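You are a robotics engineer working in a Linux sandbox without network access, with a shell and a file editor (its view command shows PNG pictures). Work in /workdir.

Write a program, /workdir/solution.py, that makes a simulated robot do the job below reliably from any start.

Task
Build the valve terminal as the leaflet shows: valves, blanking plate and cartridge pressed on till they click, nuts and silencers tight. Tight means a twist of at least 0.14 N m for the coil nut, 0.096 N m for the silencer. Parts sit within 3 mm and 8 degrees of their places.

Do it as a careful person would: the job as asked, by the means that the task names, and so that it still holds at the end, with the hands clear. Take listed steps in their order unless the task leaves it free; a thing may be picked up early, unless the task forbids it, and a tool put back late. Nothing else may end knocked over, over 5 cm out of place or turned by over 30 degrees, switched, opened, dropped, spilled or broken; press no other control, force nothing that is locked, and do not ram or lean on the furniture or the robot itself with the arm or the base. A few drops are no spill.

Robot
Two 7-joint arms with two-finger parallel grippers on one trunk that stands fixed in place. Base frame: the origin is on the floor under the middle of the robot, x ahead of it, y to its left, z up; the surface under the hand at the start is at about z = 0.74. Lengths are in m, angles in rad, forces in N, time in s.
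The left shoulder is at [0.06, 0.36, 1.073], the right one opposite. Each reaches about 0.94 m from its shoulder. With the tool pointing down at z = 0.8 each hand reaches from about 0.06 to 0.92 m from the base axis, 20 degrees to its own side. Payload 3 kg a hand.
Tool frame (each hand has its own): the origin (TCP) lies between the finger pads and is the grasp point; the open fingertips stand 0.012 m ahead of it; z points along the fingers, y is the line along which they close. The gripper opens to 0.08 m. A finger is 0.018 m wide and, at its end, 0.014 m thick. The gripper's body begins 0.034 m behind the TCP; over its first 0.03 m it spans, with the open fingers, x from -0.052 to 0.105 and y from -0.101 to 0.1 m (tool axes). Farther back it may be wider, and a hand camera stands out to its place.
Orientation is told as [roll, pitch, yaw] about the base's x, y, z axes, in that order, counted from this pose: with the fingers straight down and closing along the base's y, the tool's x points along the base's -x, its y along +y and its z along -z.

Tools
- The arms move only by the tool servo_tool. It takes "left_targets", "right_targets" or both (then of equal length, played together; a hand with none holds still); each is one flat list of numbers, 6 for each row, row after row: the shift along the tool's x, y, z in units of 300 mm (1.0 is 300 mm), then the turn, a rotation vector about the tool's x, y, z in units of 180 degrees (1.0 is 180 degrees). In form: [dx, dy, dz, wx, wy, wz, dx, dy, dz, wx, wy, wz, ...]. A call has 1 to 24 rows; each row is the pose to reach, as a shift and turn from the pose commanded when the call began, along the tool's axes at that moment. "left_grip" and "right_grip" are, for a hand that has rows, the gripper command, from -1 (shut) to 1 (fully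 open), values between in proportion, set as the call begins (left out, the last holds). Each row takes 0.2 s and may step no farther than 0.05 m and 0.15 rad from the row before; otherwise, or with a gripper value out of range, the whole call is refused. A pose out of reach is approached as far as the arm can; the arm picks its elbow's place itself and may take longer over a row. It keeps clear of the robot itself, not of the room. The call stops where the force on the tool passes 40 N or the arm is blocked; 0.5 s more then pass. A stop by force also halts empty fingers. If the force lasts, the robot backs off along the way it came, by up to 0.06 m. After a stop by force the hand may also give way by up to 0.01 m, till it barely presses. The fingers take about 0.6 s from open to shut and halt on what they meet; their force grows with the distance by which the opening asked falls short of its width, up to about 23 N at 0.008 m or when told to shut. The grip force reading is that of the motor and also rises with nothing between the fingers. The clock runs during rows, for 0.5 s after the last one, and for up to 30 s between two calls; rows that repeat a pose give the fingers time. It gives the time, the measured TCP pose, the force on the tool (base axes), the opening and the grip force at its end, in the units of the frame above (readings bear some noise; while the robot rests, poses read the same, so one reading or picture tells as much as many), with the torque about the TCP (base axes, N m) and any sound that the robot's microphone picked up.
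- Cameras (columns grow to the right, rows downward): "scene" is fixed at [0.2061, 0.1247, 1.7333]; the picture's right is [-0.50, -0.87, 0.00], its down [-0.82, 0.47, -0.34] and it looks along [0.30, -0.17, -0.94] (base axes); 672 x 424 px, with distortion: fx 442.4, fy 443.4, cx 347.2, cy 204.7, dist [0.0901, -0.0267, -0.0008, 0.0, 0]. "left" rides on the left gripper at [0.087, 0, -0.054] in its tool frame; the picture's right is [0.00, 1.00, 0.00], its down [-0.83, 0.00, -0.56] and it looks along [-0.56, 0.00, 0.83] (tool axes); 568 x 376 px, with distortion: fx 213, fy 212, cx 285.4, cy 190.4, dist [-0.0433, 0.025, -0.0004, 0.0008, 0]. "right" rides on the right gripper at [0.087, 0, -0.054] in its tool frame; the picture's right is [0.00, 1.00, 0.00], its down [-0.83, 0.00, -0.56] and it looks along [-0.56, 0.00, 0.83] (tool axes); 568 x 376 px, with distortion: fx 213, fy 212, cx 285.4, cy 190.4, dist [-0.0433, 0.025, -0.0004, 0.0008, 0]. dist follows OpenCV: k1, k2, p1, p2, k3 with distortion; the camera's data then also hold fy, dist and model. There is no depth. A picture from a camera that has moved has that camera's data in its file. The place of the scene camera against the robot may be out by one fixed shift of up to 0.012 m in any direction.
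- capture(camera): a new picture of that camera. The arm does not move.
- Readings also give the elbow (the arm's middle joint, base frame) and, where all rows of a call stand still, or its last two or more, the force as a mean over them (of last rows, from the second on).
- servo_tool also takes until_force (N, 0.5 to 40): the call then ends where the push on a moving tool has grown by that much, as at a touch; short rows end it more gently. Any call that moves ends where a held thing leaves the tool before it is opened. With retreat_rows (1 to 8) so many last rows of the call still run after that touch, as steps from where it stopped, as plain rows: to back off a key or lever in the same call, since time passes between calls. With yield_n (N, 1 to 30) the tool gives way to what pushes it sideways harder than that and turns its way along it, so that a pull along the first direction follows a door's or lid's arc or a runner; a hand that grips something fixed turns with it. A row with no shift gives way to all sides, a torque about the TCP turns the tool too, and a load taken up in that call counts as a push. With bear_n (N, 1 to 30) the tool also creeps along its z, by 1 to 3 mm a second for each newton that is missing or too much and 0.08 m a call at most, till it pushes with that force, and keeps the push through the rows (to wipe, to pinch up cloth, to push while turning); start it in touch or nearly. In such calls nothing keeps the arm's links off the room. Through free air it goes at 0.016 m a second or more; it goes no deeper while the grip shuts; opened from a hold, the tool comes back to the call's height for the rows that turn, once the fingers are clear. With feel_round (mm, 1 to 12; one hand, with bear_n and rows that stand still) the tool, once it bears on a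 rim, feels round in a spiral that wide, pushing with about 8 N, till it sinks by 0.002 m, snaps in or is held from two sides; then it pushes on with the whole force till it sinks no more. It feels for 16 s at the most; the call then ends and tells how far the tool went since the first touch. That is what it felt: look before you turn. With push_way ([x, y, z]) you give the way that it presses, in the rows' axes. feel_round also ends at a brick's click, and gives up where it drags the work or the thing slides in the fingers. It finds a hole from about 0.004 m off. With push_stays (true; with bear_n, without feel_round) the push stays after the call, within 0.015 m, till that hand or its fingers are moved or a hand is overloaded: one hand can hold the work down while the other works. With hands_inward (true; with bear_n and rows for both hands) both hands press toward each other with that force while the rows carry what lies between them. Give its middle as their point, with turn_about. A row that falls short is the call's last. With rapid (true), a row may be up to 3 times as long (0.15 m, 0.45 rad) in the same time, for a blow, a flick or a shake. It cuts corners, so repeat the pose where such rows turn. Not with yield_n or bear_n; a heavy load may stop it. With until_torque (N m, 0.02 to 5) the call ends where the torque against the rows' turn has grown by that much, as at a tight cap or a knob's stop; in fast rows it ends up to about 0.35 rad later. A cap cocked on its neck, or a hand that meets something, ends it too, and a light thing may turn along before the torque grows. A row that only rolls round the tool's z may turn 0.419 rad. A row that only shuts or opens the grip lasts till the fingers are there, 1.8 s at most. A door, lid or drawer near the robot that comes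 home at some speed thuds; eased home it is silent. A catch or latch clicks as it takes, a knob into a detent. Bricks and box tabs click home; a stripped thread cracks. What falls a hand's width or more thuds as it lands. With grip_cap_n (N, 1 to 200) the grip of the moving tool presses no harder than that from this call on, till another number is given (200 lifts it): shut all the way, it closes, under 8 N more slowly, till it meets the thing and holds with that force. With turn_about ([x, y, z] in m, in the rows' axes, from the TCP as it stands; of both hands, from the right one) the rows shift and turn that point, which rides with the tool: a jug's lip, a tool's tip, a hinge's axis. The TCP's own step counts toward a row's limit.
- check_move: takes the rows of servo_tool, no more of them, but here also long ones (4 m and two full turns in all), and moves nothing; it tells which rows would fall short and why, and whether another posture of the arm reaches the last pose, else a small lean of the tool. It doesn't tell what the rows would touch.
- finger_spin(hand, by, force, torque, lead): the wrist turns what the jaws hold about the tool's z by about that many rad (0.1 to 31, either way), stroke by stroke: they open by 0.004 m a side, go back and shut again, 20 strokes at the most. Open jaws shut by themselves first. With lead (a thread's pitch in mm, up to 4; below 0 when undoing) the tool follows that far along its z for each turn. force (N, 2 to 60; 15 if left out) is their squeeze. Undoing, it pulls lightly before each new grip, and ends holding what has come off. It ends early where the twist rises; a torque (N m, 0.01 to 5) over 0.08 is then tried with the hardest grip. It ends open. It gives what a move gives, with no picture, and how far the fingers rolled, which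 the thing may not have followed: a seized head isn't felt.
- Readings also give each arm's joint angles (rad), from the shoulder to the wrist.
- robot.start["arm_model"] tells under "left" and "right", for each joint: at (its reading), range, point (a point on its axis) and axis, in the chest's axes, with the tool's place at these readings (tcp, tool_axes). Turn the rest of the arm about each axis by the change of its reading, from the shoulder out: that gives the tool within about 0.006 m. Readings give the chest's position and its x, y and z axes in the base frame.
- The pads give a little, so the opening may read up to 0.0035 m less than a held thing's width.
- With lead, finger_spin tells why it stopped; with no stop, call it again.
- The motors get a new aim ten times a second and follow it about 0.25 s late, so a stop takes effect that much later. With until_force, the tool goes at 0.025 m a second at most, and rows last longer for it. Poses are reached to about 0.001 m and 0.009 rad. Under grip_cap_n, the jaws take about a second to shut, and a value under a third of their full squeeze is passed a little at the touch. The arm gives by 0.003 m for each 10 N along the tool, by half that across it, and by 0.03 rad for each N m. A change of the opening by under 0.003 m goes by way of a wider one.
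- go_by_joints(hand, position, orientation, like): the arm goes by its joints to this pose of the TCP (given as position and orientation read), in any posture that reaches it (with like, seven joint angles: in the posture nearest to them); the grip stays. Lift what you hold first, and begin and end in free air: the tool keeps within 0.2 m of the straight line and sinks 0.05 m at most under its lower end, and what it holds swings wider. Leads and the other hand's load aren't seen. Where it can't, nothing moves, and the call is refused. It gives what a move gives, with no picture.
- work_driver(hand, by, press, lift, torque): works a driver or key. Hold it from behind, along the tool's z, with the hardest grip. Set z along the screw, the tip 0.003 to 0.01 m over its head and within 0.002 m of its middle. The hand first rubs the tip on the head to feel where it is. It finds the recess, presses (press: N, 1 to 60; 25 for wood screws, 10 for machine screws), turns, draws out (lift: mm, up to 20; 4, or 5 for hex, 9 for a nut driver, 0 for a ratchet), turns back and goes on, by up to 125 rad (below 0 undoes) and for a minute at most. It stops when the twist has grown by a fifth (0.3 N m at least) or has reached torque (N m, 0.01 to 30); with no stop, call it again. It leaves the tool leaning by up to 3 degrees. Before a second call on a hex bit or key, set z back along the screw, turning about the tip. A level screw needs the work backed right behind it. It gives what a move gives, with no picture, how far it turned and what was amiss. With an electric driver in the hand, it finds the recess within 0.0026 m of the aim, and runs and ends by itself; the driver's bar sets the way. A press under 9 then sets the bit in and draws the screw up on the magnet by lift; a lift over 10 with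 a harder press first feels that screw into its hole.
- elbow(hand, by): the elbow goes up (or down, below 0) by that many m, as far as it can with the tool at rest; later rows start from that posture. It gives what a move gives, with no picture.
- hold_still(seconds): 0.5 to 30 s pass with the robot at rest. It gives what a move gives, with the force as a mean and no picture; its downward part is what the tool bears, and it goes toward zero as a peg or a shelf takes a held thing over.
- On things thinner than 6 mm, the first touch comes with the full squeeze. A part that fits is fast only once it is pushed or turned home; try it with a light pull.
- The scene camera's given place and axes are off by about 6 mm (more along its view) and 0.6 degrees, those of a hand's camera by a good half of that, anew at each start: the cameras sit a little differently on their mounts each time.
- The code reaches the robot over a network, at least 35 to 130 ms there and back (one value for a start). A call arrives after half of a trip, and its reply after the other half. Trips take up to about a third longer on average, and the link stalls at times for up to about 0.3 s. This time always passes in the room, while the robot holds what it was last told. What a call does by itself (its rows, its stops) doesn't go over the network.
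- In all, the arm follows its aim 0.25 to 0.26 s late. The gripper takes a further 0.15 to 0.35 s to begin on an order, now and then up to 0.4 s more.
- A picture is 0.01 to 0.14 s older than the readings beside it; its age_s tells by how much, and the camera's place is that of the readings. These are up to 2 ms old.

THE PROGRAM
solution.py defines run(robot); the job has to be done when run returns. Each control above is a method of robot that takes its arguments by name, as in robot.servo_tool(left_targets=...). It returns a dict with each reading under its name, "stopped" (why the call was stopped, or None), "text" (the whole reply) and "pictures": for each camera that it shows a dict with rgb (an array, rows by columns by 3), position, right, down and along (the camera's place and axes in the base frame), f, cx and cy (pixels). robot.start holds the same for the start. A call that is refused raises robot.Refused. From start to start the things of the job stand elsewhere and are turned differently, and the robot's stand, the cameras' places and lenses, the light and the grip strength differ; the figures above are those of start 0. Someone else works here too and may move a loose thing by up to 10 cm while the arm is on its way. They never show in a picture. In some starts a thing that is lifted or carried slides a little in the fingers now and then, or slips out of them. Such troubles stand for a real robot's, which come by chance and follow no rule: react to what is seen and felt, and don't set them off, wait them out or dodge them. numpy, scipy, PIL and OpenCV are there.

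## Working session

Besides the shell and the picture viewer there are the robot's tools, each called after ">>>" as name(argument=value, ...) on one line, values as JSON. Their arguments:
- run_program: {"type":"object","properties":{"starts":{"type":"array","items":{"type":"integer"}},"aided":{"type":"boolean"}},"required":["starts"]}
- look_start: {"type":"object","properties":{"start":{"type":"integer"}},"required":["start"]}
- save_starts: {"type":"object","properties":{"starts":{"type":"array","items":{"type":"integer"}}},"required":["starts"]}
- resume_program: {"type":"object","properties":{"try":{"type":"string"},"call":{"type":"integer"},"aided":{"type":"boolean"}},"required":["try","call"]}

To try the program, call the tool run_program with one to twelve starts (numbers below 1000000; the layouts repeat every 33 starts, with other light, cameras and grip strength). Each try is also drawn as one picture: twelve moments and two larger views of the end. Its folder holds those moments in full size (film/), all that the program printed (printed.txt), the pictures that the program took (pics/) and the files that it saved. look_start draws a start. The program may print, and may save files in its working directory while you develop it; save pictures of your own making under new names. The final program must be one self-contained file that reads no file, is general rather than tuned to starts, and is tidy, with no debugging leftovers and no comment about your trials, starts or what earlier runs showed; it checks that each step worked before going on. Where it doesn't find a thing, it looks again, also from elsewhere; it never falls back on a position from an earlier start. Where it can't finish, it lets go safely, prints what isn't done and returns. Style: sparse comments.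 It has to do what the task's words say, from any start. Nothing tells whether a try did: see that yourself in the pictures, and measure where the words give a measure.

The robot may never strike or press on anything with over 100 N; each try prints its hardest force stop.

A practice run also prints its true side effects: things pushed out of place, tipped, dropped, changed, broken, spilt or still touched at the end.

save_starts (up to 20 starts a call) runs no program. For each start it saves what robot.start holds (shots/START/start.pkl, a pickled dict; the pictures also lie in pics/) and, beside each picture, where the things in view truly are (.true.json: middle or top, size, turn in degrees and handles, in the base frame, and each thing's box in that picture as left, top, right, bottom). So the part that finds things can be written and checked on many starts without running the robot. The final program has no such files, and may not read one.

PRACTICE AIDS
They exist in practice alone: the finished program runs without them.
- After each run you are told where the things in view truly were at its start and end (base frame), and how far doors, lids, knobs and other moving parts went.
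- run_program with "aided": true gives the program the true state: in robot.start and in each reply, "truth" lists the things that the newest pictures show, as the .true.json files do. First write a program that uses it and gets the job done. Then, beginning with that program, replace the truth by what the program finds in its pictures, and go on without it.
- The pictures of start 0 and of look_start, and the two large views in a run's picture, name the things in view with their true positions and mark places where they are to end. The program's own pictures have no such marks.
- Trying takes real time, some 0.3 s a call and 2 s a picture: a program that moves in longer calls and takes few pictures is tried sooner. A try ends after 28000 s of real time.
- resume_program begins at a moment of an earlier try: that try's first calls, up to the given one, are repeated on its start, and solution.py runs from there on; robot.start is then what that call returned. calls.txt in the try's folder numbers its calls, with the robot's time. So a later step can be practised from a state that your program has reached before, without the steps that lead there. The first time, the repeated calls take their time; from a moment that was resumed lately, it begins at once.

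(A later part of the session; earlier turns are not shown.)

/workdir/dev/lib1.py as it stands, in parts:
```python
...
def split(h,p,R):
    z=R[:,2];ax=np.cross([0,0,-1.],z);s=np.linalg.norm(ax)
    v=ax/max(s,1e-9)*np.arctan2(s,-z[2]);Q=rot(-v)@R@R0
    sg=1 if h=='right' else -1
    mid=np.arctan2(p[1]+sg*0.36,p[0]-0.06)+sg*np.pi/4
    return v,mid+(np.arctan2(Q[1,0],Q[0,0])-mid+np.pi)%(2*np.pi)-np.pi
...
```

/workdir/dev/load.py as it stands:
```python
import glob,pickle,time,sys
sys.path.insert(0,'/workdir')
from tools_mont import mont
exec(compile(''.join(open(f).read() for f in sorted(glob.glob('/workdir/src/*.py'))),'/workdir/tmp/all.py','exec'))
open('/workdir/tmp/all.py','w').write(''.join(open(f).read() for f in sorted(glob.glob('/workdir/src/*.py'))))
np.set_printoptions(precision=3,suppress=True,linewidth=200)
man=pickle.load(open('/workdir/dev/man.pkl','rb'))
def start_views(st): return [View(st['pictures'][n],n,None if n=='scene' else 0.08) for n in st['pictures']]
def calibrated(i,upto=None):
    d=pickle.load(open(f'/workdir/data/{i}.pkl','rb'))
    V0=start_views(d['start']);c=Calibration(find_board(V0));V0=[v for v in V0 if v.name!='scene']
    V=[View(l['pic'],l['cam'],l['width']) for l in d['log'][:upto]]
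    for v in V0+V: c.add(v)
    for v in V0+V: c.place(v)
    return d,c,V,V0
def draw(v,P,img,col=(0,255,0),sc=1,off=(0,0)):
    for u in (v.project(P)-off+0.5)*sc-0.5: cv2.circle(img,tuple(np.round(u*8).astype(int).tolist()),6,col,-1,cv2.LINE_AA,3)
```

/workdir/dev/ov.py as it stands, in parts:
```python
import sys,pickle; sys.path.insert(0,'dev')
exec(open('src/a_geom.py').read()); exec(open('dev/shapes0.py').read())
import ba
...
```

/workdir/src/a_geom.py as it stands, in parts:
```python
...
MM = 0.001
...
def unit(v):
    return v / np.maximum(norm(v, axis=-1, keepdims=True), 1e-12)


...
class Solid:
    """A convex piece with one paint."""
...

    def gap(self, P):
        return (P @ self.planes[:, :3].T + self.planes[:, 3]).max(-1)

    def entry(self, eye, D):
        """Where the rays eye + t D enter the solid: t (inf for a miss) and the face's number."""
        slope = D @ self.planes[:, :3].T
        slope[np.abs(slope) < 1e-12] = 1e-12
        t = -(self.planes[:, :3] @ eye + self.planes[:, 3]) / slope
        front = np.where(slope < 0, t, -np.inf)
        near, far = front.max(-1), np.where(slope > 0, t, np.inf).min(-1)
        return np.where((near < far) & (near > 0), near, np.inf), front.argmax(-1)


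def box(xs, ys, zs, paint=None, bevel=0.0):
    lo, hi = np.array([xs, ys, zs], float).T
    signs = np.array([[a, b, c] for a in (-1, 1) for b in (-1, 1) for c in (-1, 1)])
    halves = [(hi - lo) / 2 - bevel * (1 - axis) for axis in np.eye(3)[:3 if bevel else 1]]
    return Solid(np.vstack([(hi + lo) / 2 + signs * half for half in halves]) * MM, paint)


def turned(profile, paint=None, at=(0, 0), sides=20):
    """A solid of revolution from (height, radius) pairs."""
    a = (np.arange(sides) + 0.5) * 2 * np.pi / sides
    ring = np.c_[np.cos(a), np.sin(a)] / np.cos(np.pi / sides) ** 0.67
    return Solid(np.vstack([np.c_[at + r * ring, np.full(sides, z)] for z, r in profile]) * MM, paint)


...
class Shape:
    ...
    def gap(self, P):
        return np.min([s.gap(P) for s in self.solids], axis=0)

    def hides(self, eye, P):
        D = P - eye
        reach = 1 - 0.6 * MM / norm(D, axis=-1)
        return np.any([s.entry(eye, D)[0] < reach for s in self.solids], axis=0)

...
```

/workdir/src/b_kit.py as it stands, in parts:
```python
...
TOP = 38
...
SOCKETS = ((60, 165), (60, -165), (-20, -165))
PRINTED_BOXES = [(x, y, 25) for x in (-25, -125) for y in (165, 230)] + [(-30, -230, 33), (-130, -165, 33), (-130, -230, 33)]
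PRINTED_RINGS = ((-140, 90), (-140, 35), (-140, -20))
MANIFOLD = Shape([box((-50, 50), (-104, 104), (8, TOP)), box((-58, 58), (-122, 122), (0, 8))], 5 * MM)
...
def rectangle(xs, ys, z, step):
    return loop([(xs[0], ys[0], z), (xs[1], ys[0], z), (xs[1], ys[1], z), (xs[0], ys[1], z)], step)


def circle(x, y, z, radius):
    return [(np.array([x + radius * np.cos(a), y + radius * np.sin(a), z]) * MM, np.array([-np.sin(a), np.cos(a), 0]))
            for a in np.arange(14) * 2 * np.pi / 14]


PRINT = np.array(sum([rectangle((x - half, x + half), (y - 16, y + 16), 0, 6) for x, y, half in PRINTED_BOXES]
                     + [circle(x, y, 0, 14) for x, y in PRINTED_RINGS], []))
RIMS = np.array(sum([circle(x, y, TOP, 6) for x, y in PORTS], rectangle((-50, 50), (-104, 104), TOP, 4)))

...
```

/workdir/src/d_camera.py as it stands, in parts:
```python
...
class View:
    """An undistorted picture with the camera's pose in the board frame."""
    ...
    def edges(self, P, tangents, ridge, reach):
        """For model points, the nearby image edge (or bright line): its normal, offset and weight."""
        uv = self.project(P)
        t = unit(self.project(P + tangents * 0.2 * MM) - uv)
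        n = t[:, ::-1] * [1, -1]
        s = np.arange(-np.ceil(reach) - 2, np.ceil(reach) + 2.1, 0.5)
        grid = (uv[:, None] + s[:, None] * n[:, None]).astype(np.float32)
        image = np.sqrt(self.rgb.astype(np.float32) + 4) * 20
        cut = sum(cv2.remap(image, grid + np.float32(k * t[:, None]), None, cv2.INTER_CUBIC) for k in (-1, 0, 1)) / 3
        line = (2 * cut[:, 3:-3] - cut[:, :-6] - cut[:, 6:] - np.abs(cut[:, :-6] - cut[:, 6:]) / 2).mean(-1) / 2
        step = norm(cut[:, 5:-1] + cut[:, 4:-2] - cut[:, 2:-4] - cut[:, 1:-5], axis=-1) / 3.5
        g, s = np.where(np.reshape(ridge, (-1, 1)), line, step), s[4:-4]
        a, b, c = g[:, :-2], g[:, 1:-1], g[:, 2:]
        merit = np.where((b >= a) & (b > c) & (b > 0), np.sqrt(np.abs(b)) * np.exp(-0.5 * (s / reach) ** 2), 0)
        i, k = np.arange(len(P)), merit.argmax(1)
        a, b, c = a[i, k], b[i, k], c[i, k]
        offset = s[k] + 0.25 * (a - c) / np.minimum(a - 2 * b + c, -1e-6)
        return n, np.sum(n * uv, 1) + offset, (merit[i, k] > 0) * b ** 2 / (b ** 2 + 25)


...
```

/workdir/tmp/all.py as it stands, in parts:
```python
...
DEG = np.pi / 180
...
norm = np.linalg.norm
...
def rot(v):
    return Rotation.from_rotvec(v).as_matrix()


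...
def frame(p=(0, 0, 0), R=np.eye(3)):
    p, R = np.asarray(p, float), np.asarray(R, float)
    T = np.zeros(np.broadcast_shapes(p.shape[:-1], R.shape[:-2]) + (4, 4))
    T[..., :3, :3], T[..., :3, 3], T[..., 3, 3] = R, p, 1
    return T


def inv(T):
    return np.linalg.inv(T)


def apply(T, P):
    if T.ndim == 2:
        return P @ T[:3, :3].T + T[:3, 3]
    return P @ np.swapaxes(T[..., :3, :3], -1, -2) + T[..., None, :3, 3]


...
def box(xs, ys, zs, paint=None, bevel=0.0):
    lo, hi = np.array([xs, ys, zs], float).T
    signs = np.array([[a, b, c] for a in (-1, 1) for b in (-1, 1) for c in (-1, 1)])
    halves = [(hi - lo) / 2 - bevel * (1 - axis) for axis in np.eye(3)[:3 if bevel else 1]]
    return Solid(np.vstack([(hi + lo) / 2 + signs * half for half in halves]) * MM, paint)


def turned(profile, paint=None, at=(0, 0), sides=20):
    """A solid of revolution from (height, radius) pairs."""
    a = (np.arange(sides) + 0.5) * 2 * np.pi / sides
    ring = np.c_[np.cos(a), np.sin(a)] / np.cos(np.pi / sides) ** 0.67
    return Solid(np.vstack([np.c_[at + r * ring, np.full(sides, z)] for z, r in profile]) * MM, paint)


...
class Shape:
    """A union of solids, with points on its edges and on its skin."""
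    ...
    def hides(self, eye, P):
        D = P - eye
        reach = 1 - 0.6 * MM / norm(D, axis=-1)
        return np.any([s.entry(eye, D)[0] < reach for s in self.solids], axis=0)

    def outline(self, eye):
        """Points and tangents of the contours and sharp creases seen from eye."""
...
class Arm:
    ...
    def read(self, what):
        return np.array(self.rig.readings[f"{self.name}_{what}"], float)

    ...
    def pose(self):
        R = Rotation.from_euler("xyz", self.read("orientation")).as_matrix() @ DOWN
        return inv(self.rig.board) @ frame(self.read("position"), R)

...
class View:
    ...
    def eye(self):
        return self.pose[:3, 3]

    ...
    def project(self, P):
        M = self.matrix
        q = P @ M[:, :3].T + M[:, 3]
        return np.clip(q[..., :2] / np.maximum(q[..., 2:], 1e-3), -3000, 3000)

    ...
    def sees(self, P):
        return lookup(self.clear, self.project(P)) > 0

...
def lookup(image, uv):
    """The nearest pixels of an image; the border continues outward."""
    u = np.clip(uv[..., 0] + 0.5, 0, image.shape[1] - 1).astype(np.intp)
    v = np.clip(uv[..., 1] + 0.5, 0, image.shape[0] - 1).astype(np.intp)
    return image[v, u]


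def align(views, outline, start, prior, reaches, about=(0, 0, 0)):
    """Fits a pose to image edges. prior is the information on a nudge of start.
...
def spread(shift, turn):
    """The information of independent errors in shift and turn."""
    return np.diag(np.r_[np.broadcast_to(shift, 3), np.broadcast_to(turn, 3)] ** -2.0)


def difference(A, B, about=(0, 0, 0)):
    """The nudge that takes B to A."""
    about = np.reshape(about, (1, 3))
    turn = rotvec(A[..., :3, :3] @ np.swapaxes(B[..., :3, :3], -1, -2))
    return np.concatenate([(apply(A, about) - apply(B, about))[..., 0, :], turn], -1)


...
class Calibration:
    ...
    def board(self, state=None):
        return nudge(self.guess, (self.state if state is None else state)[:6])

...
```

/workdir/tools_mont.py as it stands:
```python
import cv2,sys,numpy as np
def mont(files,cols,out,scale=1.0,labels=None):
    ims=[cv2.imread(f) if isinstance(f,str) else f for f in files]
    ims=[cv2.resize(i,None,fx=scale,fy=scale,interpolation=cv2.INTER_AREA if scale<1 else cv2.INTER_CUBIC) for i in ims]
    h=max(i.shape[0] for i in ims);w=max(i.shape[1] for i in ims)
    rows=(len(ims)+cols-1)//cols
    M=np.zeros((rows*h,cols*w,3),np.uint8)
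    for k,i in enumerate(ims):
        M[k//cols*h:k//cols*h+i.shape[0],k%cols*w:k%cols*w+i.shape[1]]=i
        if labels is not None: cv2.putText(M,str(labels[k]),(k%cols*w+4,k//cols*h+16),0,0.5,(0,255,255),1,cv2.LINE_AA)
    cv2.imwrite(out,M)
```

```bash
cd /workdir && python - <<'EOF'
s=open('src/b_kit.py').read()
s=s.replace("rectangle((x - half, x + half), (y - 16, y + 16), 0, 6)","rectangle((x - half, x + half), (y - 15.7, y + 15.7), 0, 6)").replace("circle(x, y, 0, 14)","circle(x, y, 0, 13.7)").replace("circle(x, y, TOP, 6)","circle(x, y, TOP, 5.4)")
s=s.replace("(x, y, 25) for","(x, y, 24.7) for").replace(", 33)",", 32.7)")
s+='''

def valve_shape(paint):
    return Shape([box((-22, 22), (-13, 13), (0, 24), paint), box((-22, -11), (-12, 12), (24, 31), "white"),
                  turned([(24, 4.5), (56, 4.5)], "steel", (6, 0), 12), turned([(56, 4), (65, 4)], "steel", (6, 0), 12)])


SHAPES = {
    "red valve": valve_shape("red"), "yellow valve": valve_shape("yellow"), "green valve": valve_shape("green"),
    "blanking plate": Shape([box((-22, 22), (-13, 13), (0, 16), "blue"), box((-21, -11), (-12, 12), (16, 16.4), "white")]),
    "coil": Shape([box((-16, 16), (-13, 13), (0, 32), "black"), box((16, 30), (-10, 10), (4, 26), "grey"),
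                   turned([(-0.1, 5), (32.1, 5)], "hole", sides=12)]),
    "nut": Shape([turned([(0, 11), (12, 11)], "steel"), turned([(-0.1, 4.3), (12.1, 4.3)], "hole", sides=12)]),
    "cartridge": Shape([turned([(0, 5), (8, 5)], "steel"), turned([(8, 7.8), (27, 7.8)], "black"),
                        turned([(27, 7.8), (31, 7.8)], "blue"), turned([(30, 3), (31.1, 3)], "hole", sides=12)]),
    "silencer": Shape([turned([(0, 5), (7, 5)], "brass"), turned([(7, 9.3), (19, 9.3)], "brass"),
                       turned([(19, 8), (37, 6.5)], "bronze")]),
}
'''
open('src/b_kit.py','w').write(s)
EOF
cat >> dev/load.py <<'EOF'
KIND={'solenoid coil':'coil','coil nut':'nut','supply cartridge':'cartridge'}
def truth_parts(d):
    out=[]
    for t in d['things']:
        k=KIND.get(t['name'],t['name'])
        if k in SHAPES: out.append((k,np.array(t['centre'])-[*d['M'][:2],0.748],(t['yaw']+90)*DEG,t['tilt']))
    return out
def truth_pose(k,c,yaw):
    R=rot(yaw*Z);return frame(c-R@SHAPES[k].middle,R)
def ol(sh):
    def f(eye):
        P,T=sh.outline(eye);return P,T,np.zeros(len(P),bool)
    return f
def crop(v,sh,T,sc=5,half=36,pts=True,size=None):
    c=v.project(apply(T,sh.middle));
    if size: 
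        half=max(8,sh.radius*1.15*v.K[0,0]/((apply(T,sh.middle)-v.eye)@v.pose[:3,2]));sc=size/2/half
    off=c-half;A=np.array([[sc,0,-(off[0]-0.5)*sc-0.5],[0,sc,-(off[1]-0.5)*sc-0.5]])
    n=size or int(2*half*sc)
    img=cv2.warpAffine(v.rgb[...,::-1],A,(n,n),flags=cv2.INTER_CUBIC)
    if pts: draw(v,apply(T,sh.outline(apply(inv(T),v.eye))[0]),img,(255,0,255),sc,off)
    return img
EOF
cat > dev/t_parts.py <<'EOF'
exec(open('dev/load.py').read())
kinds=sys.argv[1].split(',');ims=[]
S=[calibrated(i) for i in (0,5,6)]
for d,c,V,V0 in S: print('board err',(c.board()[:3,3]-[*d['M'][:2],0.748])*1000)
for kind in kinds:
  got=[]
  for d,c,V,V0 in S:
    for k,p,yaw,tilt in truth_parts(d):
        if kind not in k or tilt>1: continue
        sh=SHAPES[k];T=truth_pose(k,p,yaw);T[2,3]=0 if T[2,3]>-0.004 else -0.008
        W=[v for v in V if v.sees(p) and not MANIFOLD.hides(v.eye,p[None])[0] and norm(v.eye-p)<0.33]
        T2,I,f=align(W,ol(sh),T,spread([.003,.003,1e-5],[1e-4,1e-4,.1]),(3,2,1.5,1.5),sh.middle)
        print(k,len(W),(difference(T2,T,sh.middle)*1000).round(1),round(f,2))
        got+=[(norm(v.eye-p),crop(v,sh,T2,size=300)) for v in W]
  got.sort(key=lambda g:g[0]);ims+=[g[1] for g in got[:6]]
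mont(ims,6,'tmp/m.png')
EOF
python dev/t_parts.py valve,plate,coil,nut,cartridge,silencer | head -70
```

```text
board err [-0.262  0.106 -0.815]
board err [-0.591 -0.408 -0.789]
board err [-0.342  0.261 -0.223]
red valve 6 [  0.1  -0.   -0.   -0.    0.  -12.8] 0.41
yellow valve 6 [-0.1 -0.  -0.   0.   0.  16.4] 0.4
green valve 5 [-0.1  0.1 -0.  -0.   0.   9. ] 0.43
red valve 5 [ 0.   0.2 -0.  -0.   0.  -0.5] 0.47
green valve 5 [ 0.  -0.1 -0.  -0.  -0.  -7.2] 0.43
red valve 9 [  0.1  -0.   -0.   -0.   -0.  -14.8] 0.47
yellow valve 6 [-0.1  0.2 -0.   0.   0.  -9. ] 0.39
green valve 5 [ 0.1  0.2 -0.  -0.  -0.   9.5] 0.45
blanking plate 9 [ -0.1   0.5  -0.   -0.    0.  -14.9] 0.48
coil 11 [-0.1  0.1 -0.  -0.  -0.  -7.2] 0.35
coil 5 [ -0.3  -0.2  -0.   -0.   -0.  -20.7] 0.4
coil 4 [-1.3  0.2 -0.   0.  -0.  -2.2] 0.36
coil 8 [ -0.1   0.9  -0.   -0.   -0.  -23.6] 0.26
coil 4 [ -0.8   1.3  -0.    0.    0.  -35.6] 0.32
coil 9 [-0.1  0.1 -0.  -0.  -0.   7.8] 0.3
coil 10 [ 0.1 -0.7 -0.   0.   0.  34.2] 0.27
coil 7 [  0.2   0.7  -0.   -0.   -0.  -24.5] 0.3
nut 6 [  0.5   0.1  -0.    0.    0.  -19.8] 0.42
nut 8 [ 0.  -0.  -0.  -0.   0.  -2.1] 0.47
nut 8 [  0.    0.1  -0.   -0.   -0.  -17.9] 0.49
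nut 8 [-0.   0.1 -0.   0.  -0.  24.7] 0.51
nut 5 [ -0.    0.   -0.    0.   -0.  -22.7] 0.49
nut 7 [  0.1  -0.   -0.   -0.   -0.  -13.4] 0.51
nut 9 [ 0.   0.  -0.  -0.  -0.   6.2] 0.56
nut 8 [ 0.2  0.1  0.   0.  -0.  22.3] 0.53
nut 2 [-0.4 -0.3  0.   0.  -0.   9.5] 0.56
cartridge 10 [  0.1   0.   -0.   -0.    0.  -21.3] 0.51
cartridge 7 [ 0.1  0.2 -0.   0.  -0.   1.7] 0.46
cartridge 5 [ 0.5  0.3 -0.   0.   0.  -7. ] 0.43
silencer 11 [ -0.   -0.    0.   -0.   -0.  -12.8] 0.39
silencer 4 [ 0.2  0.2  0.  -0.  -0.  -5.2] 0.42
silencer 6 [ 0.1 -0.  -0.  -0.  -0.  13.9] 0.42
silencer 8 [ 0.1 -0.1 -0.  -0.   0.  15.4] 0.44
silencer 9 [ -0.1   0.    0.   -0.   -0.  -11.3] 0.44
```

View /workdir/tmp/m.png

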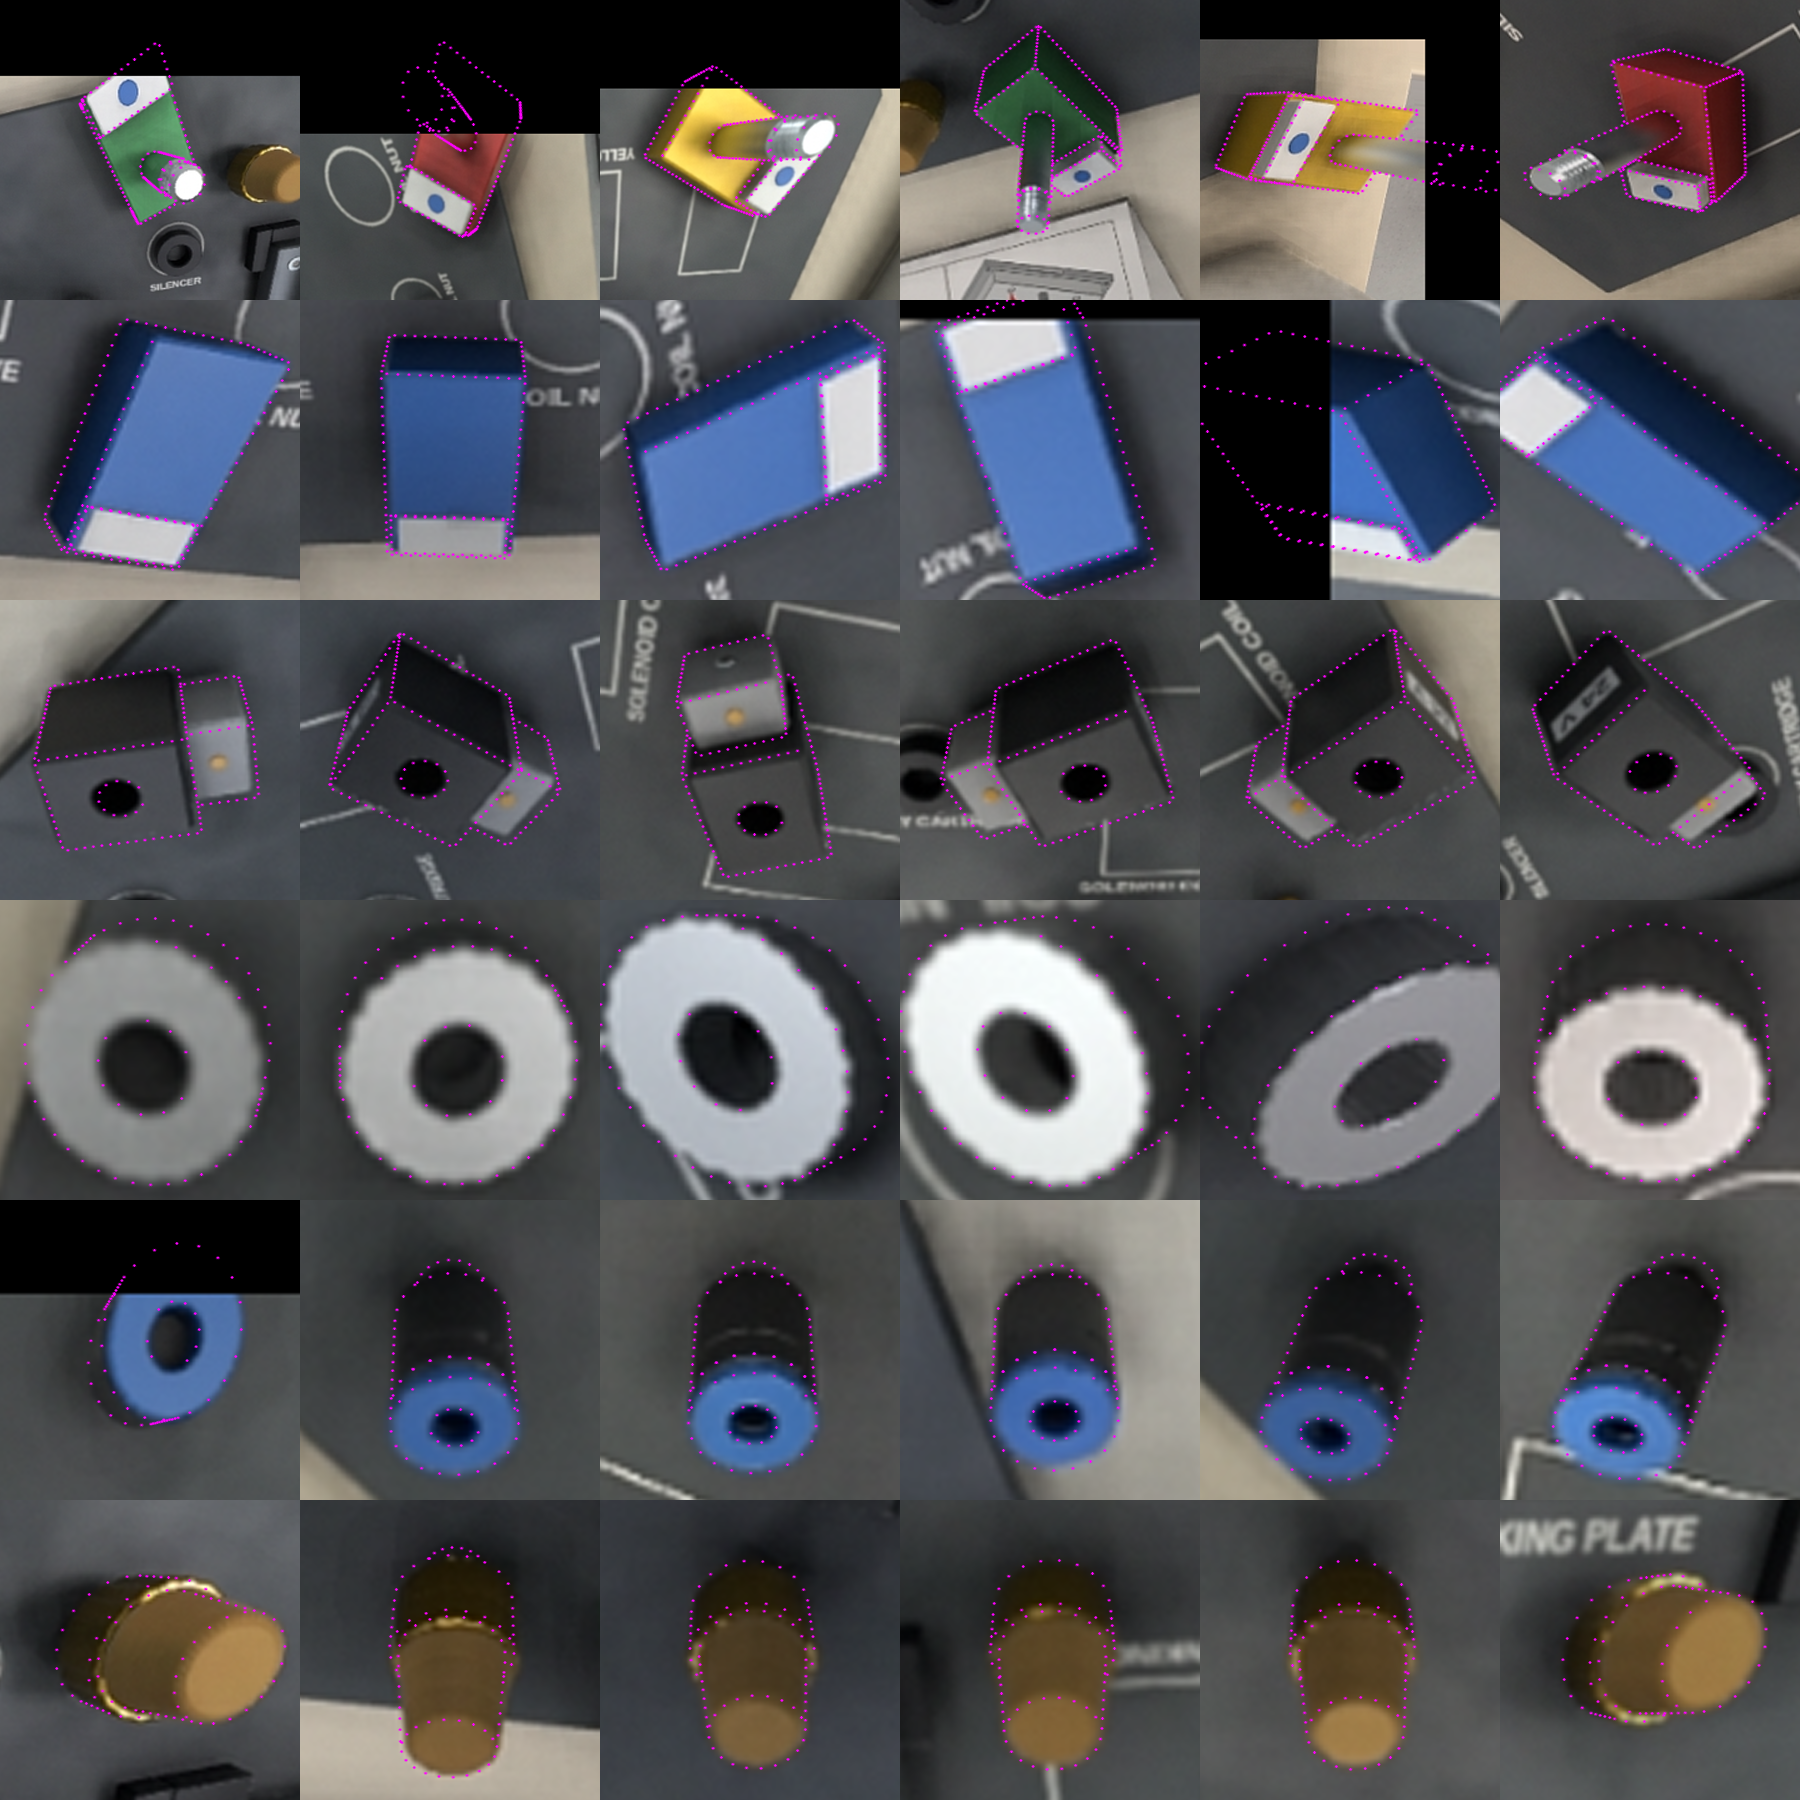

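```bash
cd /workdir && cat > dev/cache.py <<'EOF'
exec(open('dev/load.py').read())
for i in (0,1,3,4,5,6,7,8,19):
    d,c,V,V0=calibrated(i)
    pickle.dump(dict(views=[v.__dict__ for v in V],starts=[v.__dict__ for v in V0],tags=[(l['tag'],l.get('part')) for l in d['log']],parts=truth_parts(d),board=c.board()),open(f'data/c{i}.pkl','wb'))
EOF
cat >> dev/load.py <<'EOF'
def mkview(dd):
    v=View.__new__(View);v.__dict__.update(dd);return v
def cached(i):
    d=pickle.load(open(f'/workdir/data/c{i}.pkl','rb'));d['views']=[mkview(v) for v in d['views']];d['starts']=[mkview(v) for v in d['starts']];return d
SETS=(0,1,3,4,5,6,7,8,19)
EOF
python dev/cache.py; python - <<'EOF'
s=open('/workdir/src/d_camera.py').read()
s=s.replace("""        image = np.sqrt(self.rgb.astype(np.float32) + 4) * 20
        cut = sum(cv2.remap(image, grid + np.float32(k * t[:, None]), None, cv2.INTER_CUBIC) for k in (-1, 0, 1)) / 3
""","""        cut = np.mean([cv2.remap(self.rgb, grid + np.float32(k * t[:, None]), None, cv2.INTER_CUBIC) for k in (-1, 0, 1)], 0)
        cut = 20 * np.sqrt(cut + 4)
""")
open('/workdir/src/d_camera.py','w').write(s)
EOF
cat > dev/t_dims.py <<'EOF'
exec(open('dev/load.py').read())
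S=[cached(i) for i in (0,1,3,5,6,19)]
def coil(p): return Shape([box((-p['hx'],p['hx']),(-p['hy'],p['hy']),(0,p['h']),'black',p['bev']),box((14,p['cx']),(-p['cy'],p['cy']),(p['c0'],p['c1']),'grey',p['cb']),turned([(-.1,p['r']),(32.1,p['r'])],'hole',sides=12)])
def valve(p): return Shape([box((-22,22),(-13,13),(0,p['h']),'red',p['bev']),box((p['w0'],p['w1']),(-p['wy'],p['wy']),(22,p['wz']),'white',p['wb']),turned([(24,p['r']),(p['t0'],p['r'])],'steel',(6,0),12),turned([(p['t0'],p['tr']),(65,p['tr'])],'steel',(6,0),12)])
def plate(p): return Shape([box((-22,22),(-13,13),(0,p['h']),'blue',p['bev']),box((p['w0'],p['w1']),(-p['wy'],p['wy']),(15,p['wz']),'white')])
def nut(p): return Shape([turned([(0,p['R']),(p['h'],p['R'])],'steel'),turned([(-.1,p['r']),(p['h']+.1,p['r'])],'hole',sides=12)])
def sil(p): return Shape([turned([(0,5),(p['k0'],5)],'brass'),turned([(p['k0'],p['kr']),(p['k1'],p['kr'])],'brass'),turned([(p['k1'],p['r0']),(p['h'],p['r1'])],'bronze')])
def cart(p): return Shape([turned([(0,5),(8,5)],'steel'),turned([(8,p['r']),(p['b'],p['r'])],'black'),turned([(p['b'],p['R']),(p['h'],p['R'])],'blue'),turned([(30,p['hr']),(p['h']+.1,p['hr'])],'hole',sides=12)])
J=dict(coil=(coil,dict(hx=16,hy=13,h=32,bev=1.2,cx=30,cy=10,c0=4,c1=26,cb=.8,r=5)),valve=(valve,dict(h=24,bev=.5,w0=-22,w1=-11,wy=12,wz=31,wb=.5,r=4.5,t0=56,tr=4)),
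 plate=(plate,dict(h=16,bev=.6,w0=-21,w1=-11,wy=12,wz=16.6)),nut=(nut,dict(R=11,h=12,r=4.3)),silencer=(sil,dict(k0=7,k1=19,kr=9.3,r0=8,r1=6.5,h=37)),cartridge=(cart,dict(r=7.8,R=7.8,b=27,h=31,hr=3)))
for kind in sys.argv[1].split(','):
    f,p=J[kind];obs=[]
    for d in S:
        for k,c,yaw,tilt in d['parts']:
            if kind in k and tilt<1:
                T=truth_pose(k,c,yaw);T[2,3]=0 if T[2,3]>-0.004 else -0.008
                obs+=[(norm(v.eye-c),v,T) for v in d['views'] if v.sees(c) and not MANIFOLD.hides(v.eye,c[None])[0] and norm(v.eye-c)<0.25]
    obs.sort(key=lambda o:o[0]);obs=obs[:30]
    def score(p):
        sh=f(p);s=[]
        for _,v,T in obs:
            P,t=sh.outline(apply(inv(T),v.eye));P=apply(T,P);t=t@T[:3,:3].T;k=v.sees(P)
            n,e,w=v.edges(P[k],t[k],False,2.);s.append(w*np.exp(-0.5*((np.sum(n*v.project(P[k]),1)-e)/0.7)**2))
        return np.concatenate(s).mean()
    best=score(p);s0=best
    for step in (1,.4):
        for key in p:
            for sg in (1,-1):
                while True:
                    q=dict(p);q[key]=round(p[key]+sg*step,2)
                    if key in('bev','cb','wb') and q[key]<0.05: q[key]=0
                    s=score(q)
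                    if s>best+5e-4: best,p=s,q
                    else: break
    print(kind,len(obs),round(s0,3),round(best,3),p)
EOF
python dev/t_dims.py coil,plate,nut & python dev/t_dims.py valve,silencer,cartridge; wait
```

```text
coil 30 0.54 0.617 {'hx': 15.6, 'hy': 13, 'h': 32, 'bev': 1.2, 'cx': 30, 'cy': 10.4, 'c0': 2, 'c1': 24, 'cb': 0.8, 'r': 5}
plate 14 0.727 0.776 {'h': 15.6, 'bev': 1.0, 'w0': -21, 'w1': -11, 'wy': 11, 'wz': 17.0}
nut 30 0.676 0.697 {'R': 10.6, 'h': 12, 'r': 4.3}
valve 30 0.651 0.722 {'h': 23.6, 'bev': 0.9, 'w0': -22, 'w1': -10.6, 'wy': 11, 'wz': 30.6, 'wb': 0, 'r': 4.5, 't0': 54.6, 'tr': 4}
silencer 30 0.591 0.652 {'k0': 7.6, 'k1': 21, 'kr': 9.3, 'r0': 8, 'r1': 6.5, 'h': 36.4}
cartridge 28 0.635 0.681 {'r': 7.8, 'R': 7.4, 'b': 27.2, 'h': 30.6, 'hr': 2.6}
```

```bash
cd /workdir && python - <<'EOF'
s=open('src/b_kit.py').read()
s=s[:s.index('def valve_shape')]+'''def valve_shape(paint):
    return Shape([box((-21.7, 21.7), (-12.7, 12.7), (0, 23.6), paint), box((-21.8, -10.6), (-11, 11), (23, 30.6), "white"),
                  turned([(23, 4.5), (55, 4.5)], "stem", (6, 0), 12), turned([(55, 4), (65, 4)], "steel", (6, 0), 12)])


SHAPES = {
    "red valve": valve_shape("red"), "yellow valve": valve_shape("yellow"), "green valve": valve_shape("green"),
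    "blanking plate": Shape([box((-21.7, 21.7), (-12.7, 12.7), (0, 15.6), "blue"), box((-21, -11), (-11, 11), (15, 16.8), "white")]),
    "coil": Shape([box((-15.5, 15.5), (-12.6, 12.6), (0, 31.6), "black"), box((15, 29.7), (-10.2, 10.2), (2, 23.8), "grey"),
                   turned([(-0.1, 5), (31.8, 5)], "hole", sides=12), box((-15.7, -15), (-9, 9), (11, 21), "label")]),
    "nut": Shape([turned([(0, 10.6), (12, 10.6)], "steel"), turned([(-0.1, 4.3), (12.1, 4.3)], "hole", sides=12)]),
    "cartridge": Shape([turned([(0, 5), (8, 5)], "steel", sides=12), turned([(8, 7.8), (27.2, 7.8)], "black"),
                        turned([(27.2, 7.4), (30.6, 7.4)], "blue"), turned([(30, 2.8), (30.7, 2.8)], "hole", sides=12)]),
    "silencer": Shape([turned([(0, 5), (7.6, 5)], "brass", sides=12), turned([(7.6, 9.3), (21, 9.3)], "brass"),
                       turned([(21, 8), (36.5, 6.5)], "bronze")]),
}
'''
open('src/b_kit.py','w').write(s)
s=open('src/a_geom.py').read()
a=s.index('def box(');b=s.index('def turned(')
s=s[:a]+'''def box(xs, ys, zs, paint=None):
    return Solid(np.array([(x, y, z) for x in xs for y in ys for z in zs]) * MM, paint)


'''+s[b:]
s=s.replace('''    def gap(self, P):
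        return np.min([s.gap(P) for s in self.solids], axis=0)
''','''    def gap(self, P):
        return np.min([s.gap(P) for s in self.solids], axis=0)

    def skin(self, step):
        """Points spread evenly over the outside, with their normals, areas and solids."""
        rows = []
        for k, solid in enumerate(self.solids):
            a, b, c = solid.triangles.transpose(1, 0, 2)
            areas = np.cumsum(norm(np.cross(b - a, c - a), axis=1) / 2)
            n = int(areas[-1] / step ** 2 * 8) + 8
            rng = np.random.default_rng(k)
            i = np.searchsorted(areas, (np.arange(n) + 0.5) / n * areas[-1])
            P = np.einsum("nk,nkd->nd", rng.dirichlet(np.ones(3), n), solid.triangles[i])
            bare = self.gap(P + solid.facing[i] * 0.02 * MM) > 0
            P, normals = P[bare], solid.facing[i[bare]]
            _, cell = np.unique(np.c_[np.floor(P / step), np.round(normals * 1.4)] + 0.0, axis=0, return_inverse=True)
            count = np.bincount(cell)
            mean = lambda values: np.transpose([np.bincount(cell, column) / count for column in values.T])
            rows.append((mean(P), unit(mean(normals)), count * areas[-1] / n, np.full(len(count), k)))
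        return [np.concatenate(column) for column in zip(*rows)]
''')
open('src/a_geom.py','w').write(s)
EOF
cat > dev/t_paint.py <<'EOF'
exec(open('dev/load.py').read())
SK={k:s.skin(3*MM) for k,s in SHAPES.items()};print({k:len(v[0]) for k,v in SK.items()},{k:len(s.skin(7*MM)[0]) for k,s in SHAPES.items()})
G=np.stack(np.meshgrid(np.arange(-.19,.125,.01),np.arange(-.27,.275,.01),[0]),-1).reshape(-1,3)
acc={}
for i in SETS:
    d=cached(i);lv=[]
    for v in d['views']:
        k=v.sees(G)&~MANIFOLD.hides(v.eye,G)
        if k.sum()<20: continue
        px=lookup(v.rgb,v.project(G[k]));B=np.median(px,0)+2;lv.append(B)
        rel=(v.rgb+2.0)/B;m=rel.mean(-1);F=np.dstack([np.log(m),(rel[...,0]-rel[...,1])/(m+.15),(rel[...,1]-rel[...,2])/(m+.15)])
        acc.setdefault(('board','top'),[]).append(lookup(F,v.project(G[k])))
        for kind,c,yaw,tilt in d['parts']:
            if tilt>1 or not v.sees(c) or MANIFOLD.hides(v.eye,c[None])[0] or norm(v.eye-c)>.33: continue
            T=truth_pose(kind,c,yaw);sh=SHAPES[kind];P,N,A,S=SK[kind];e=apply(inv(T),v.eye)
            ok=(np.sum(unit(e-P)*N,1)>0.3)&~sh.hides(e,P+N*.3*MM)&v.sees(apply(T,P))
            f=lookup(F,v.project(apply(T,P)))
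            for j,s in enumerate(sh.solids):
                for nm,mk in (('top',N[:,2]>.7),('side',abs(N[:,2])<.3)):
                    acc.setdefault((s.paint+':'+kind[-5:],nm),[]).append(f[ok&mk&(S==j)])
    lv=np.array(lv);print(i,lv[:3].round().tolist(),lv[-2:].round().tolist(),np.log(lv.mean(1)).std().round(2))
for k in sorted(acc):
    f=np.vstack(acc[k])
    if len(f)>20:
        q=np.percentile(f,[16,50,84],axis=0);print('%-14s %-5s'%k,'%6d'%len(f),q[1].round(2),((q[2]-q[0])/2).round(2))
EOF
python dev/t_paint.py
```

```text
{'red valve': 1110, 'yellow valve': 1110, 'green valve': 1110, 'blanking plate': 623, 'coil': 891, 'nut': 284, 'cartridge': 373, 'silencer': 456} {'red valve': 247, 'yellow valve': 247, 'green valve': 247, 'blanking plate': 135, 'coil': 212, 'nut': 69, 'cartridge': 93, 'silencer': 118}
0 [[89.0, 91.0, 90.0], [85.0, 89.0, 89.0], [85.0, 89.0, 90.0]] [[86.0, 88.0, 85.0], [86.0, 88.0, 85.0]] 0.09
1 [[80.0, 85.0, 86.0], [84.0, 89.0, 91.0], [83.0, 89.0, 90.0]] [[60.0, 63.0, 64.0], [72.0, 76.0, 76.0]] 0.12
3 [[77.0, 77.0, 77.0], [94.0, 94.0, 94.0], [105.0, 104.0, 104.0]] [[83.0, 79.0, 76.0], [80.0, 76.0, 72.0]] 0.08
4 [[76.0, 77.0, 75.0], [68.0, 68.0, 66.0], [75.0, 75.0, 73.0]] [[61.0, 62.0, 62.0], [69.0, 70.0, 70.0]] 0.09
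5 [[74.0, 77.0, 82.0], [76.0, 79.0, 84.0], [82.0, 85.0, 90.0]] [[69.0, 74.0, 80.0], [77.0, 82.0, 87.0]] 0.07
6 [[86.0, 84.0, 84.0], [80.0, 79.0, 79.0], [83.0, 82.0, 82.0]] [[83.0, 85.0, 86.0], [76.0, 78.0, 78.0]] 0.08
7 [[79.0, 79.0, 80.0], [76.0, 75.0, 77.0], [87.0, 86.0, 88.0]] [[80.0, 82.0, 86.0], [61.0, 62.0, 66.0]] 0.06
8 [[71.0, 76.0, 79.0], [69.0, 75.0, 78.0], [72.0, 78.0, 80.0]] [[65.0, 68.0, 71.0], [72.0, 75.0, 77.0]] 0.05
19 [[73.0, 74.0, 73.0], [68.0, 70.0, 70.0], [74.0, 76.0, 75.0]] [[82.0, 84.0, 82.0], [70.0, 74.0, 73.0]] 0.1
black:coil     side   16181 [-1.13  0.01  0.  ] [0.47 0.03 0.03]
black:coil     top    17163 [-0.2   0.02  0.01] [0.19 0.01 0.01]
black:ridge    side    3462 [-1.14  0.    0.  ] [0.29 0.04 0.04]
black:ridge    top      410 [-0.53 -0.13 -0.23] [0.41 0.07 0.11]
blue:plate     side    3178 [-0.5  -0.32 -0.48] [0.37 0.09 0.1 ]
blue:plate     top     5431 [ 0.4  -0.25 -0.41] [0.13 0.06 0.07]
blue:ridge     side     814 [-0.26 -0.24 -0.39] [0.3  0.06 0.08]
blue:ridge     top     1959 [ 0.34 -0.24 -0.4 ] [0.16 0.06 0.07]
board          top   147918 [0. 0. 0.] [0.16 0.02 0.02]
brass:encer    side    6617 [-0.78  0.26  0.52] [0.43 0.08 0.18]
brass:encer    top     2634 [-0.06  0.25  0.38] [0.26 0.06 0.12]
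bronze:encer   side    5412 [-0.1   0.31  0.4 ] [0.15 0.03 0.03]
bronze:encer   top     2192 [0.36 0.29 0.38] [0.15 0.05 0.06]
green:valve    side    4505 [-0.73 -0.53  0.46] [0.3  0.13 0.09]
green:valve    top     3517 [-0.   -0.47  0.43] [0.18 0.09 0.07]
grey:coil      side    5918 [-0.28  0.02  0.01] [0.32 0.02 0.02]
grey:coil      top     5253 [0.52 0.03 0.02] [0.21 0.02 0.02]
hole:coil      side     213 [-0.68  0.02  0.01] [0.43 0.02 0.02]
hole:coil      top     2159 [-2.21  0.01  0.  ] [0.95 0.04 0.04]
hole:nut       side     136 [0.3  0.03 0.01] [0.35 0.01 0.01]
hole:nut       top     2154 [-0.25  0.02  0.01] [0.54 0.02 0.02]
hole:ridge     top      273 [-1.03 -0.33 -0.62] [0.7  0.11 0.18]
label:coil     side     981 [-0.3   0.02  0.01] [0.87 0.03 0.02]
label:coil     top      221 [0.11 0.03 0.01] [0.32 0.02 0.02]
red:valve      side    5809 [-0.69  0.91  0.06] [0.38 0.19 0.03]
red:valve      top     5032 [0.09 0.82 0.04] [0.19 0.13 0.01]
steel:nut      side    6456 [-0.44  0.01  0.01] [0.38 0.02 0.02]
steel:nut      top    13241 [0.74 0.03 0.02] [0.18 0.01 0.01]
steel:ridge    side     546 [-0.9   0.01  0.01] [0.42 0.05 0.06]
steel:valve    side    3199 [ 0.6  -0.01  0.01] [0.2  0.02 0.02]
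steel:valve    top     1309 [ 0.66 -0.    0.01] [0.29 0.03 0.03]
stem:valve     side    9858 [0.01 0.07 0.08] [0.33 0.28 0.23]
stem:valve     top      461 [ 0.5  -0.    0.02] [0.18 0.03 0.03]
white:plate    side     278 [ 0.42 -0.12 -0.23] [0.15 0.06 0.09]
white:plate    top     1379 [0.96 0.03 0.02] [0.11 0.03 0.05]
white:valve    side    3759 [0.26 0.05 0.06] [0.38 0.1  0.09]
white:valve    top     5513 [0.89 0.03 0.03] [0.16 0.02 0.03]
yellow:valve   side    5748 [-0.39  0.26  0.67] [0.34 0.05 0.14]
yellow:valve   top     5015 [0.4  0.25 0.61] [0.18 0.04 0.11]
```

```bash
cd /workdir && python - <<'EOF'
exec(open('dev/load.py').read())
ims=[]
for i in (0,5,6):
    d=cached(i)
    for p in ([.06,.165,0],[-.06,.12,0],[.06,-.12,0]):
        p=np.array(p);W=[v for v in d['views'] if v.sees(p) and not MANIFOLD.hides(v.eye,p[None])[0]];W.sort(key=lambda v:norm(v.eye-p))
        for v in W[:2]:
            sx,sy=np.sign(p[:2])
            sh=Shape([turned([(0,10),(8,10)],at=(60,165))]) if p[1]>.15 else Shape([box((sx*46,sx*64),(sy*122,sy*128),(0,10)),box((sx*58,sx*64),(sy*110,sy*128),(0,10))])
            sh.radius=.022
            im=crop(v,sh,np.eye(4),size=300);im=(np.sqrt(im/255.)*255).astype(np.uint8);ims.append(im)
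            c=v.project(sh.middle);half=max(8,sh.radius*1.15*v.K[0,0]/((sh.middle-v.eye)@v.pose[:3,2]))
            draw(v,MANIFOLD.outline(v.eye)[0],im,(0,255,0),150/half,c-half)
mont(ims,6,'tmp/m.png')
EOF
```

```text
(no output)
```

View /workdir/tmp/m.png

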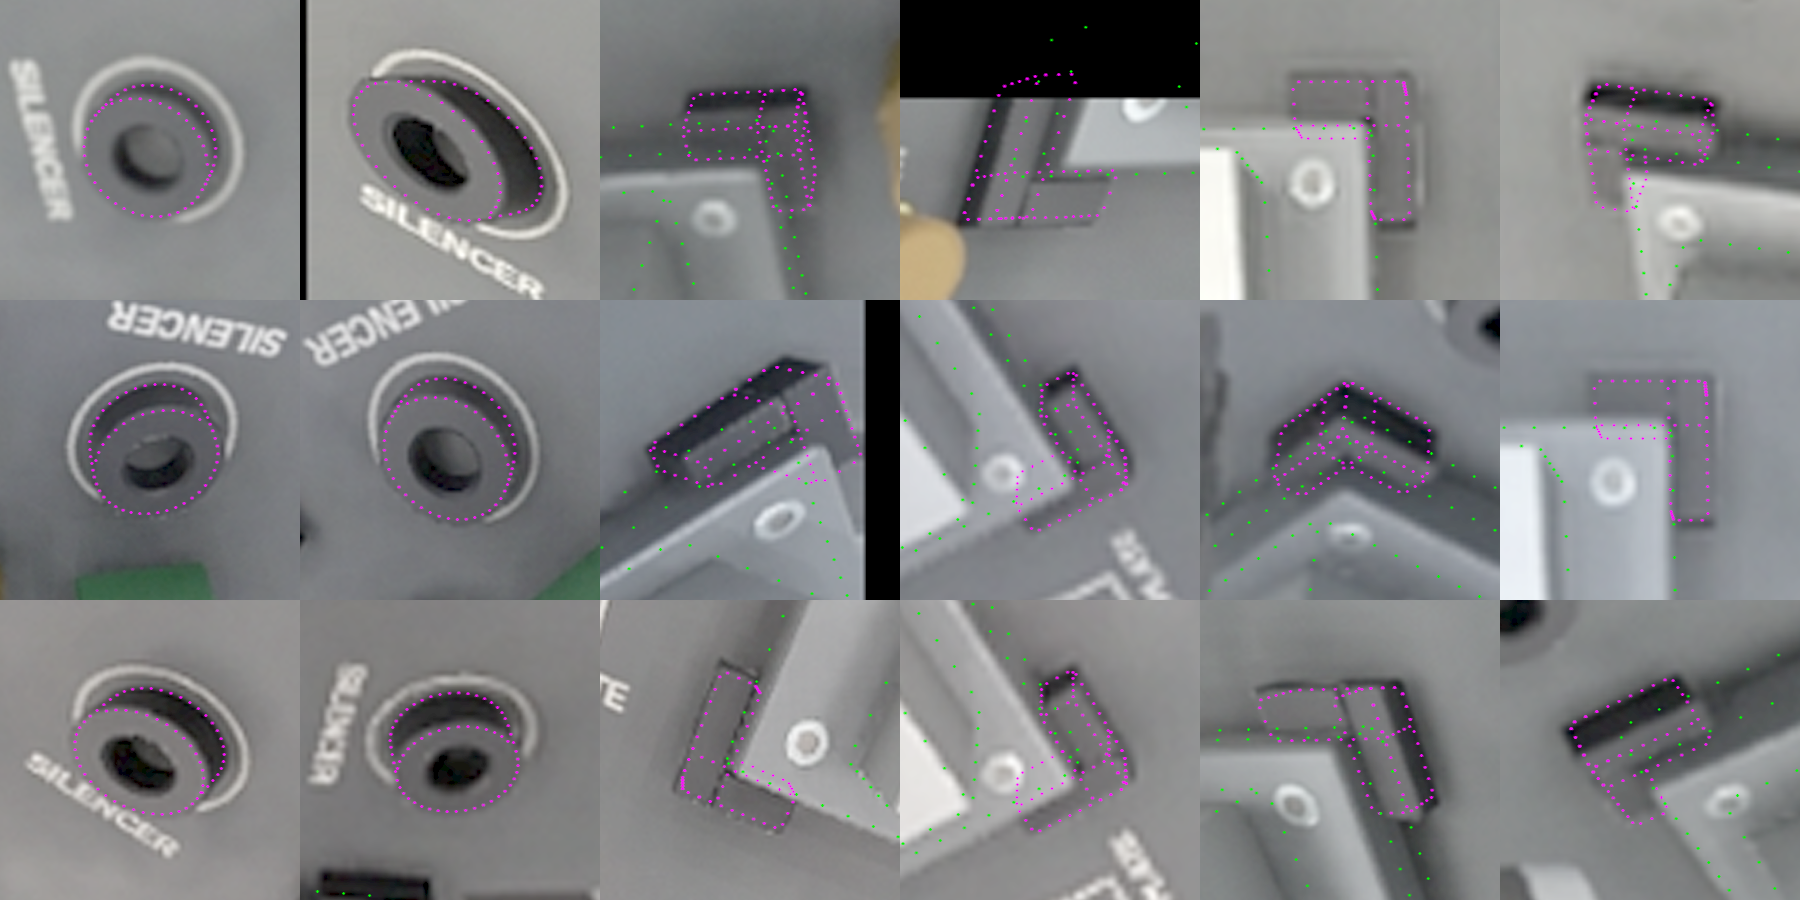

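```bash
cd /workdir && python - <<'EOF'
exec(open('dev/load.py').read())
V=[v for i in (0,5,6) for v in cached(i)['views']]
for z in range(12,24,1):
    R=np.array(rectangle((-58,58),(-122,122),z,6));s=[]
    for v in V:
        P,t=R[:,0],R[:,1];k=v.sees(P)&~MANIFOLD.hides(v.eye,P)
        if k.any():
            n,e,w=v.edges(P[k],t[k],False,2.);s.append(w*np.exp(-0.5*((np.sum(n*v.project(P[k]),1)-e)/0.7)**2))
    print(z,np.concatenate(s).mean().round(2),end='; ')
EOF
python - <<'EOF'
s=open('/workdir/src/a_geom.py').read()
a=s.index('    def skin(');b=s.index('    def hides(')
s=s[:a]+'''    def skin(self, step):
        """Patches of the outside, about step wide: their middles, normals, areas and solids."""
        rows, rng = [], np.random.default_rng(0)
        for k, solid in enumerate(self.solids):
            a, b, c = solid.triangles.transpose(1, 0, 2)
            areas = np.cumsum(norm(np.cross(b - a, c - a), axis=1) / 2)
            i = np.searchsorted(areas, (np.arange(3000) + 0.5) / 3000 * areas[-1])
            P = np.einsum("nk,nkd->nd", rng.dirichlet(np.ones(3), len(i)), solid.triangles[i])
            bare = np.c_[P, solid.facing[i] * step][self.gap(P + solid.facing[i] * 0.02 * MM) > 0]
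            share = areas[-1] / len(i)
            count = max(4, round(len(bare) * share / step ** 2))
            _, patch, middles = cv2.kmeans(np.float32(bare), count, None, (cv2.TERM_CRITERIA_MAX_ITER, 12, 0), 1, cv2.KMEANS_PP_CENTERS)
            rows.append((middles[:, :3], unit(middles[:, 3:]), np.bincount(patch.ravel()) * share, np.full(count, k)))
        return [np.concatenate(column) for column in zip(*rows)]

'''+s[b:]
open('/workdir/src/a_geom.py','w').write(s)
EOF
```

```text
12 0.56; 13 0.71; 14 0.69; 15 0.57; 16 0.48; 17 0.4; 18 0.36; 19 0.35; 20 0.34; 21 0.34; 22 0.33; 23 0.31; 
```

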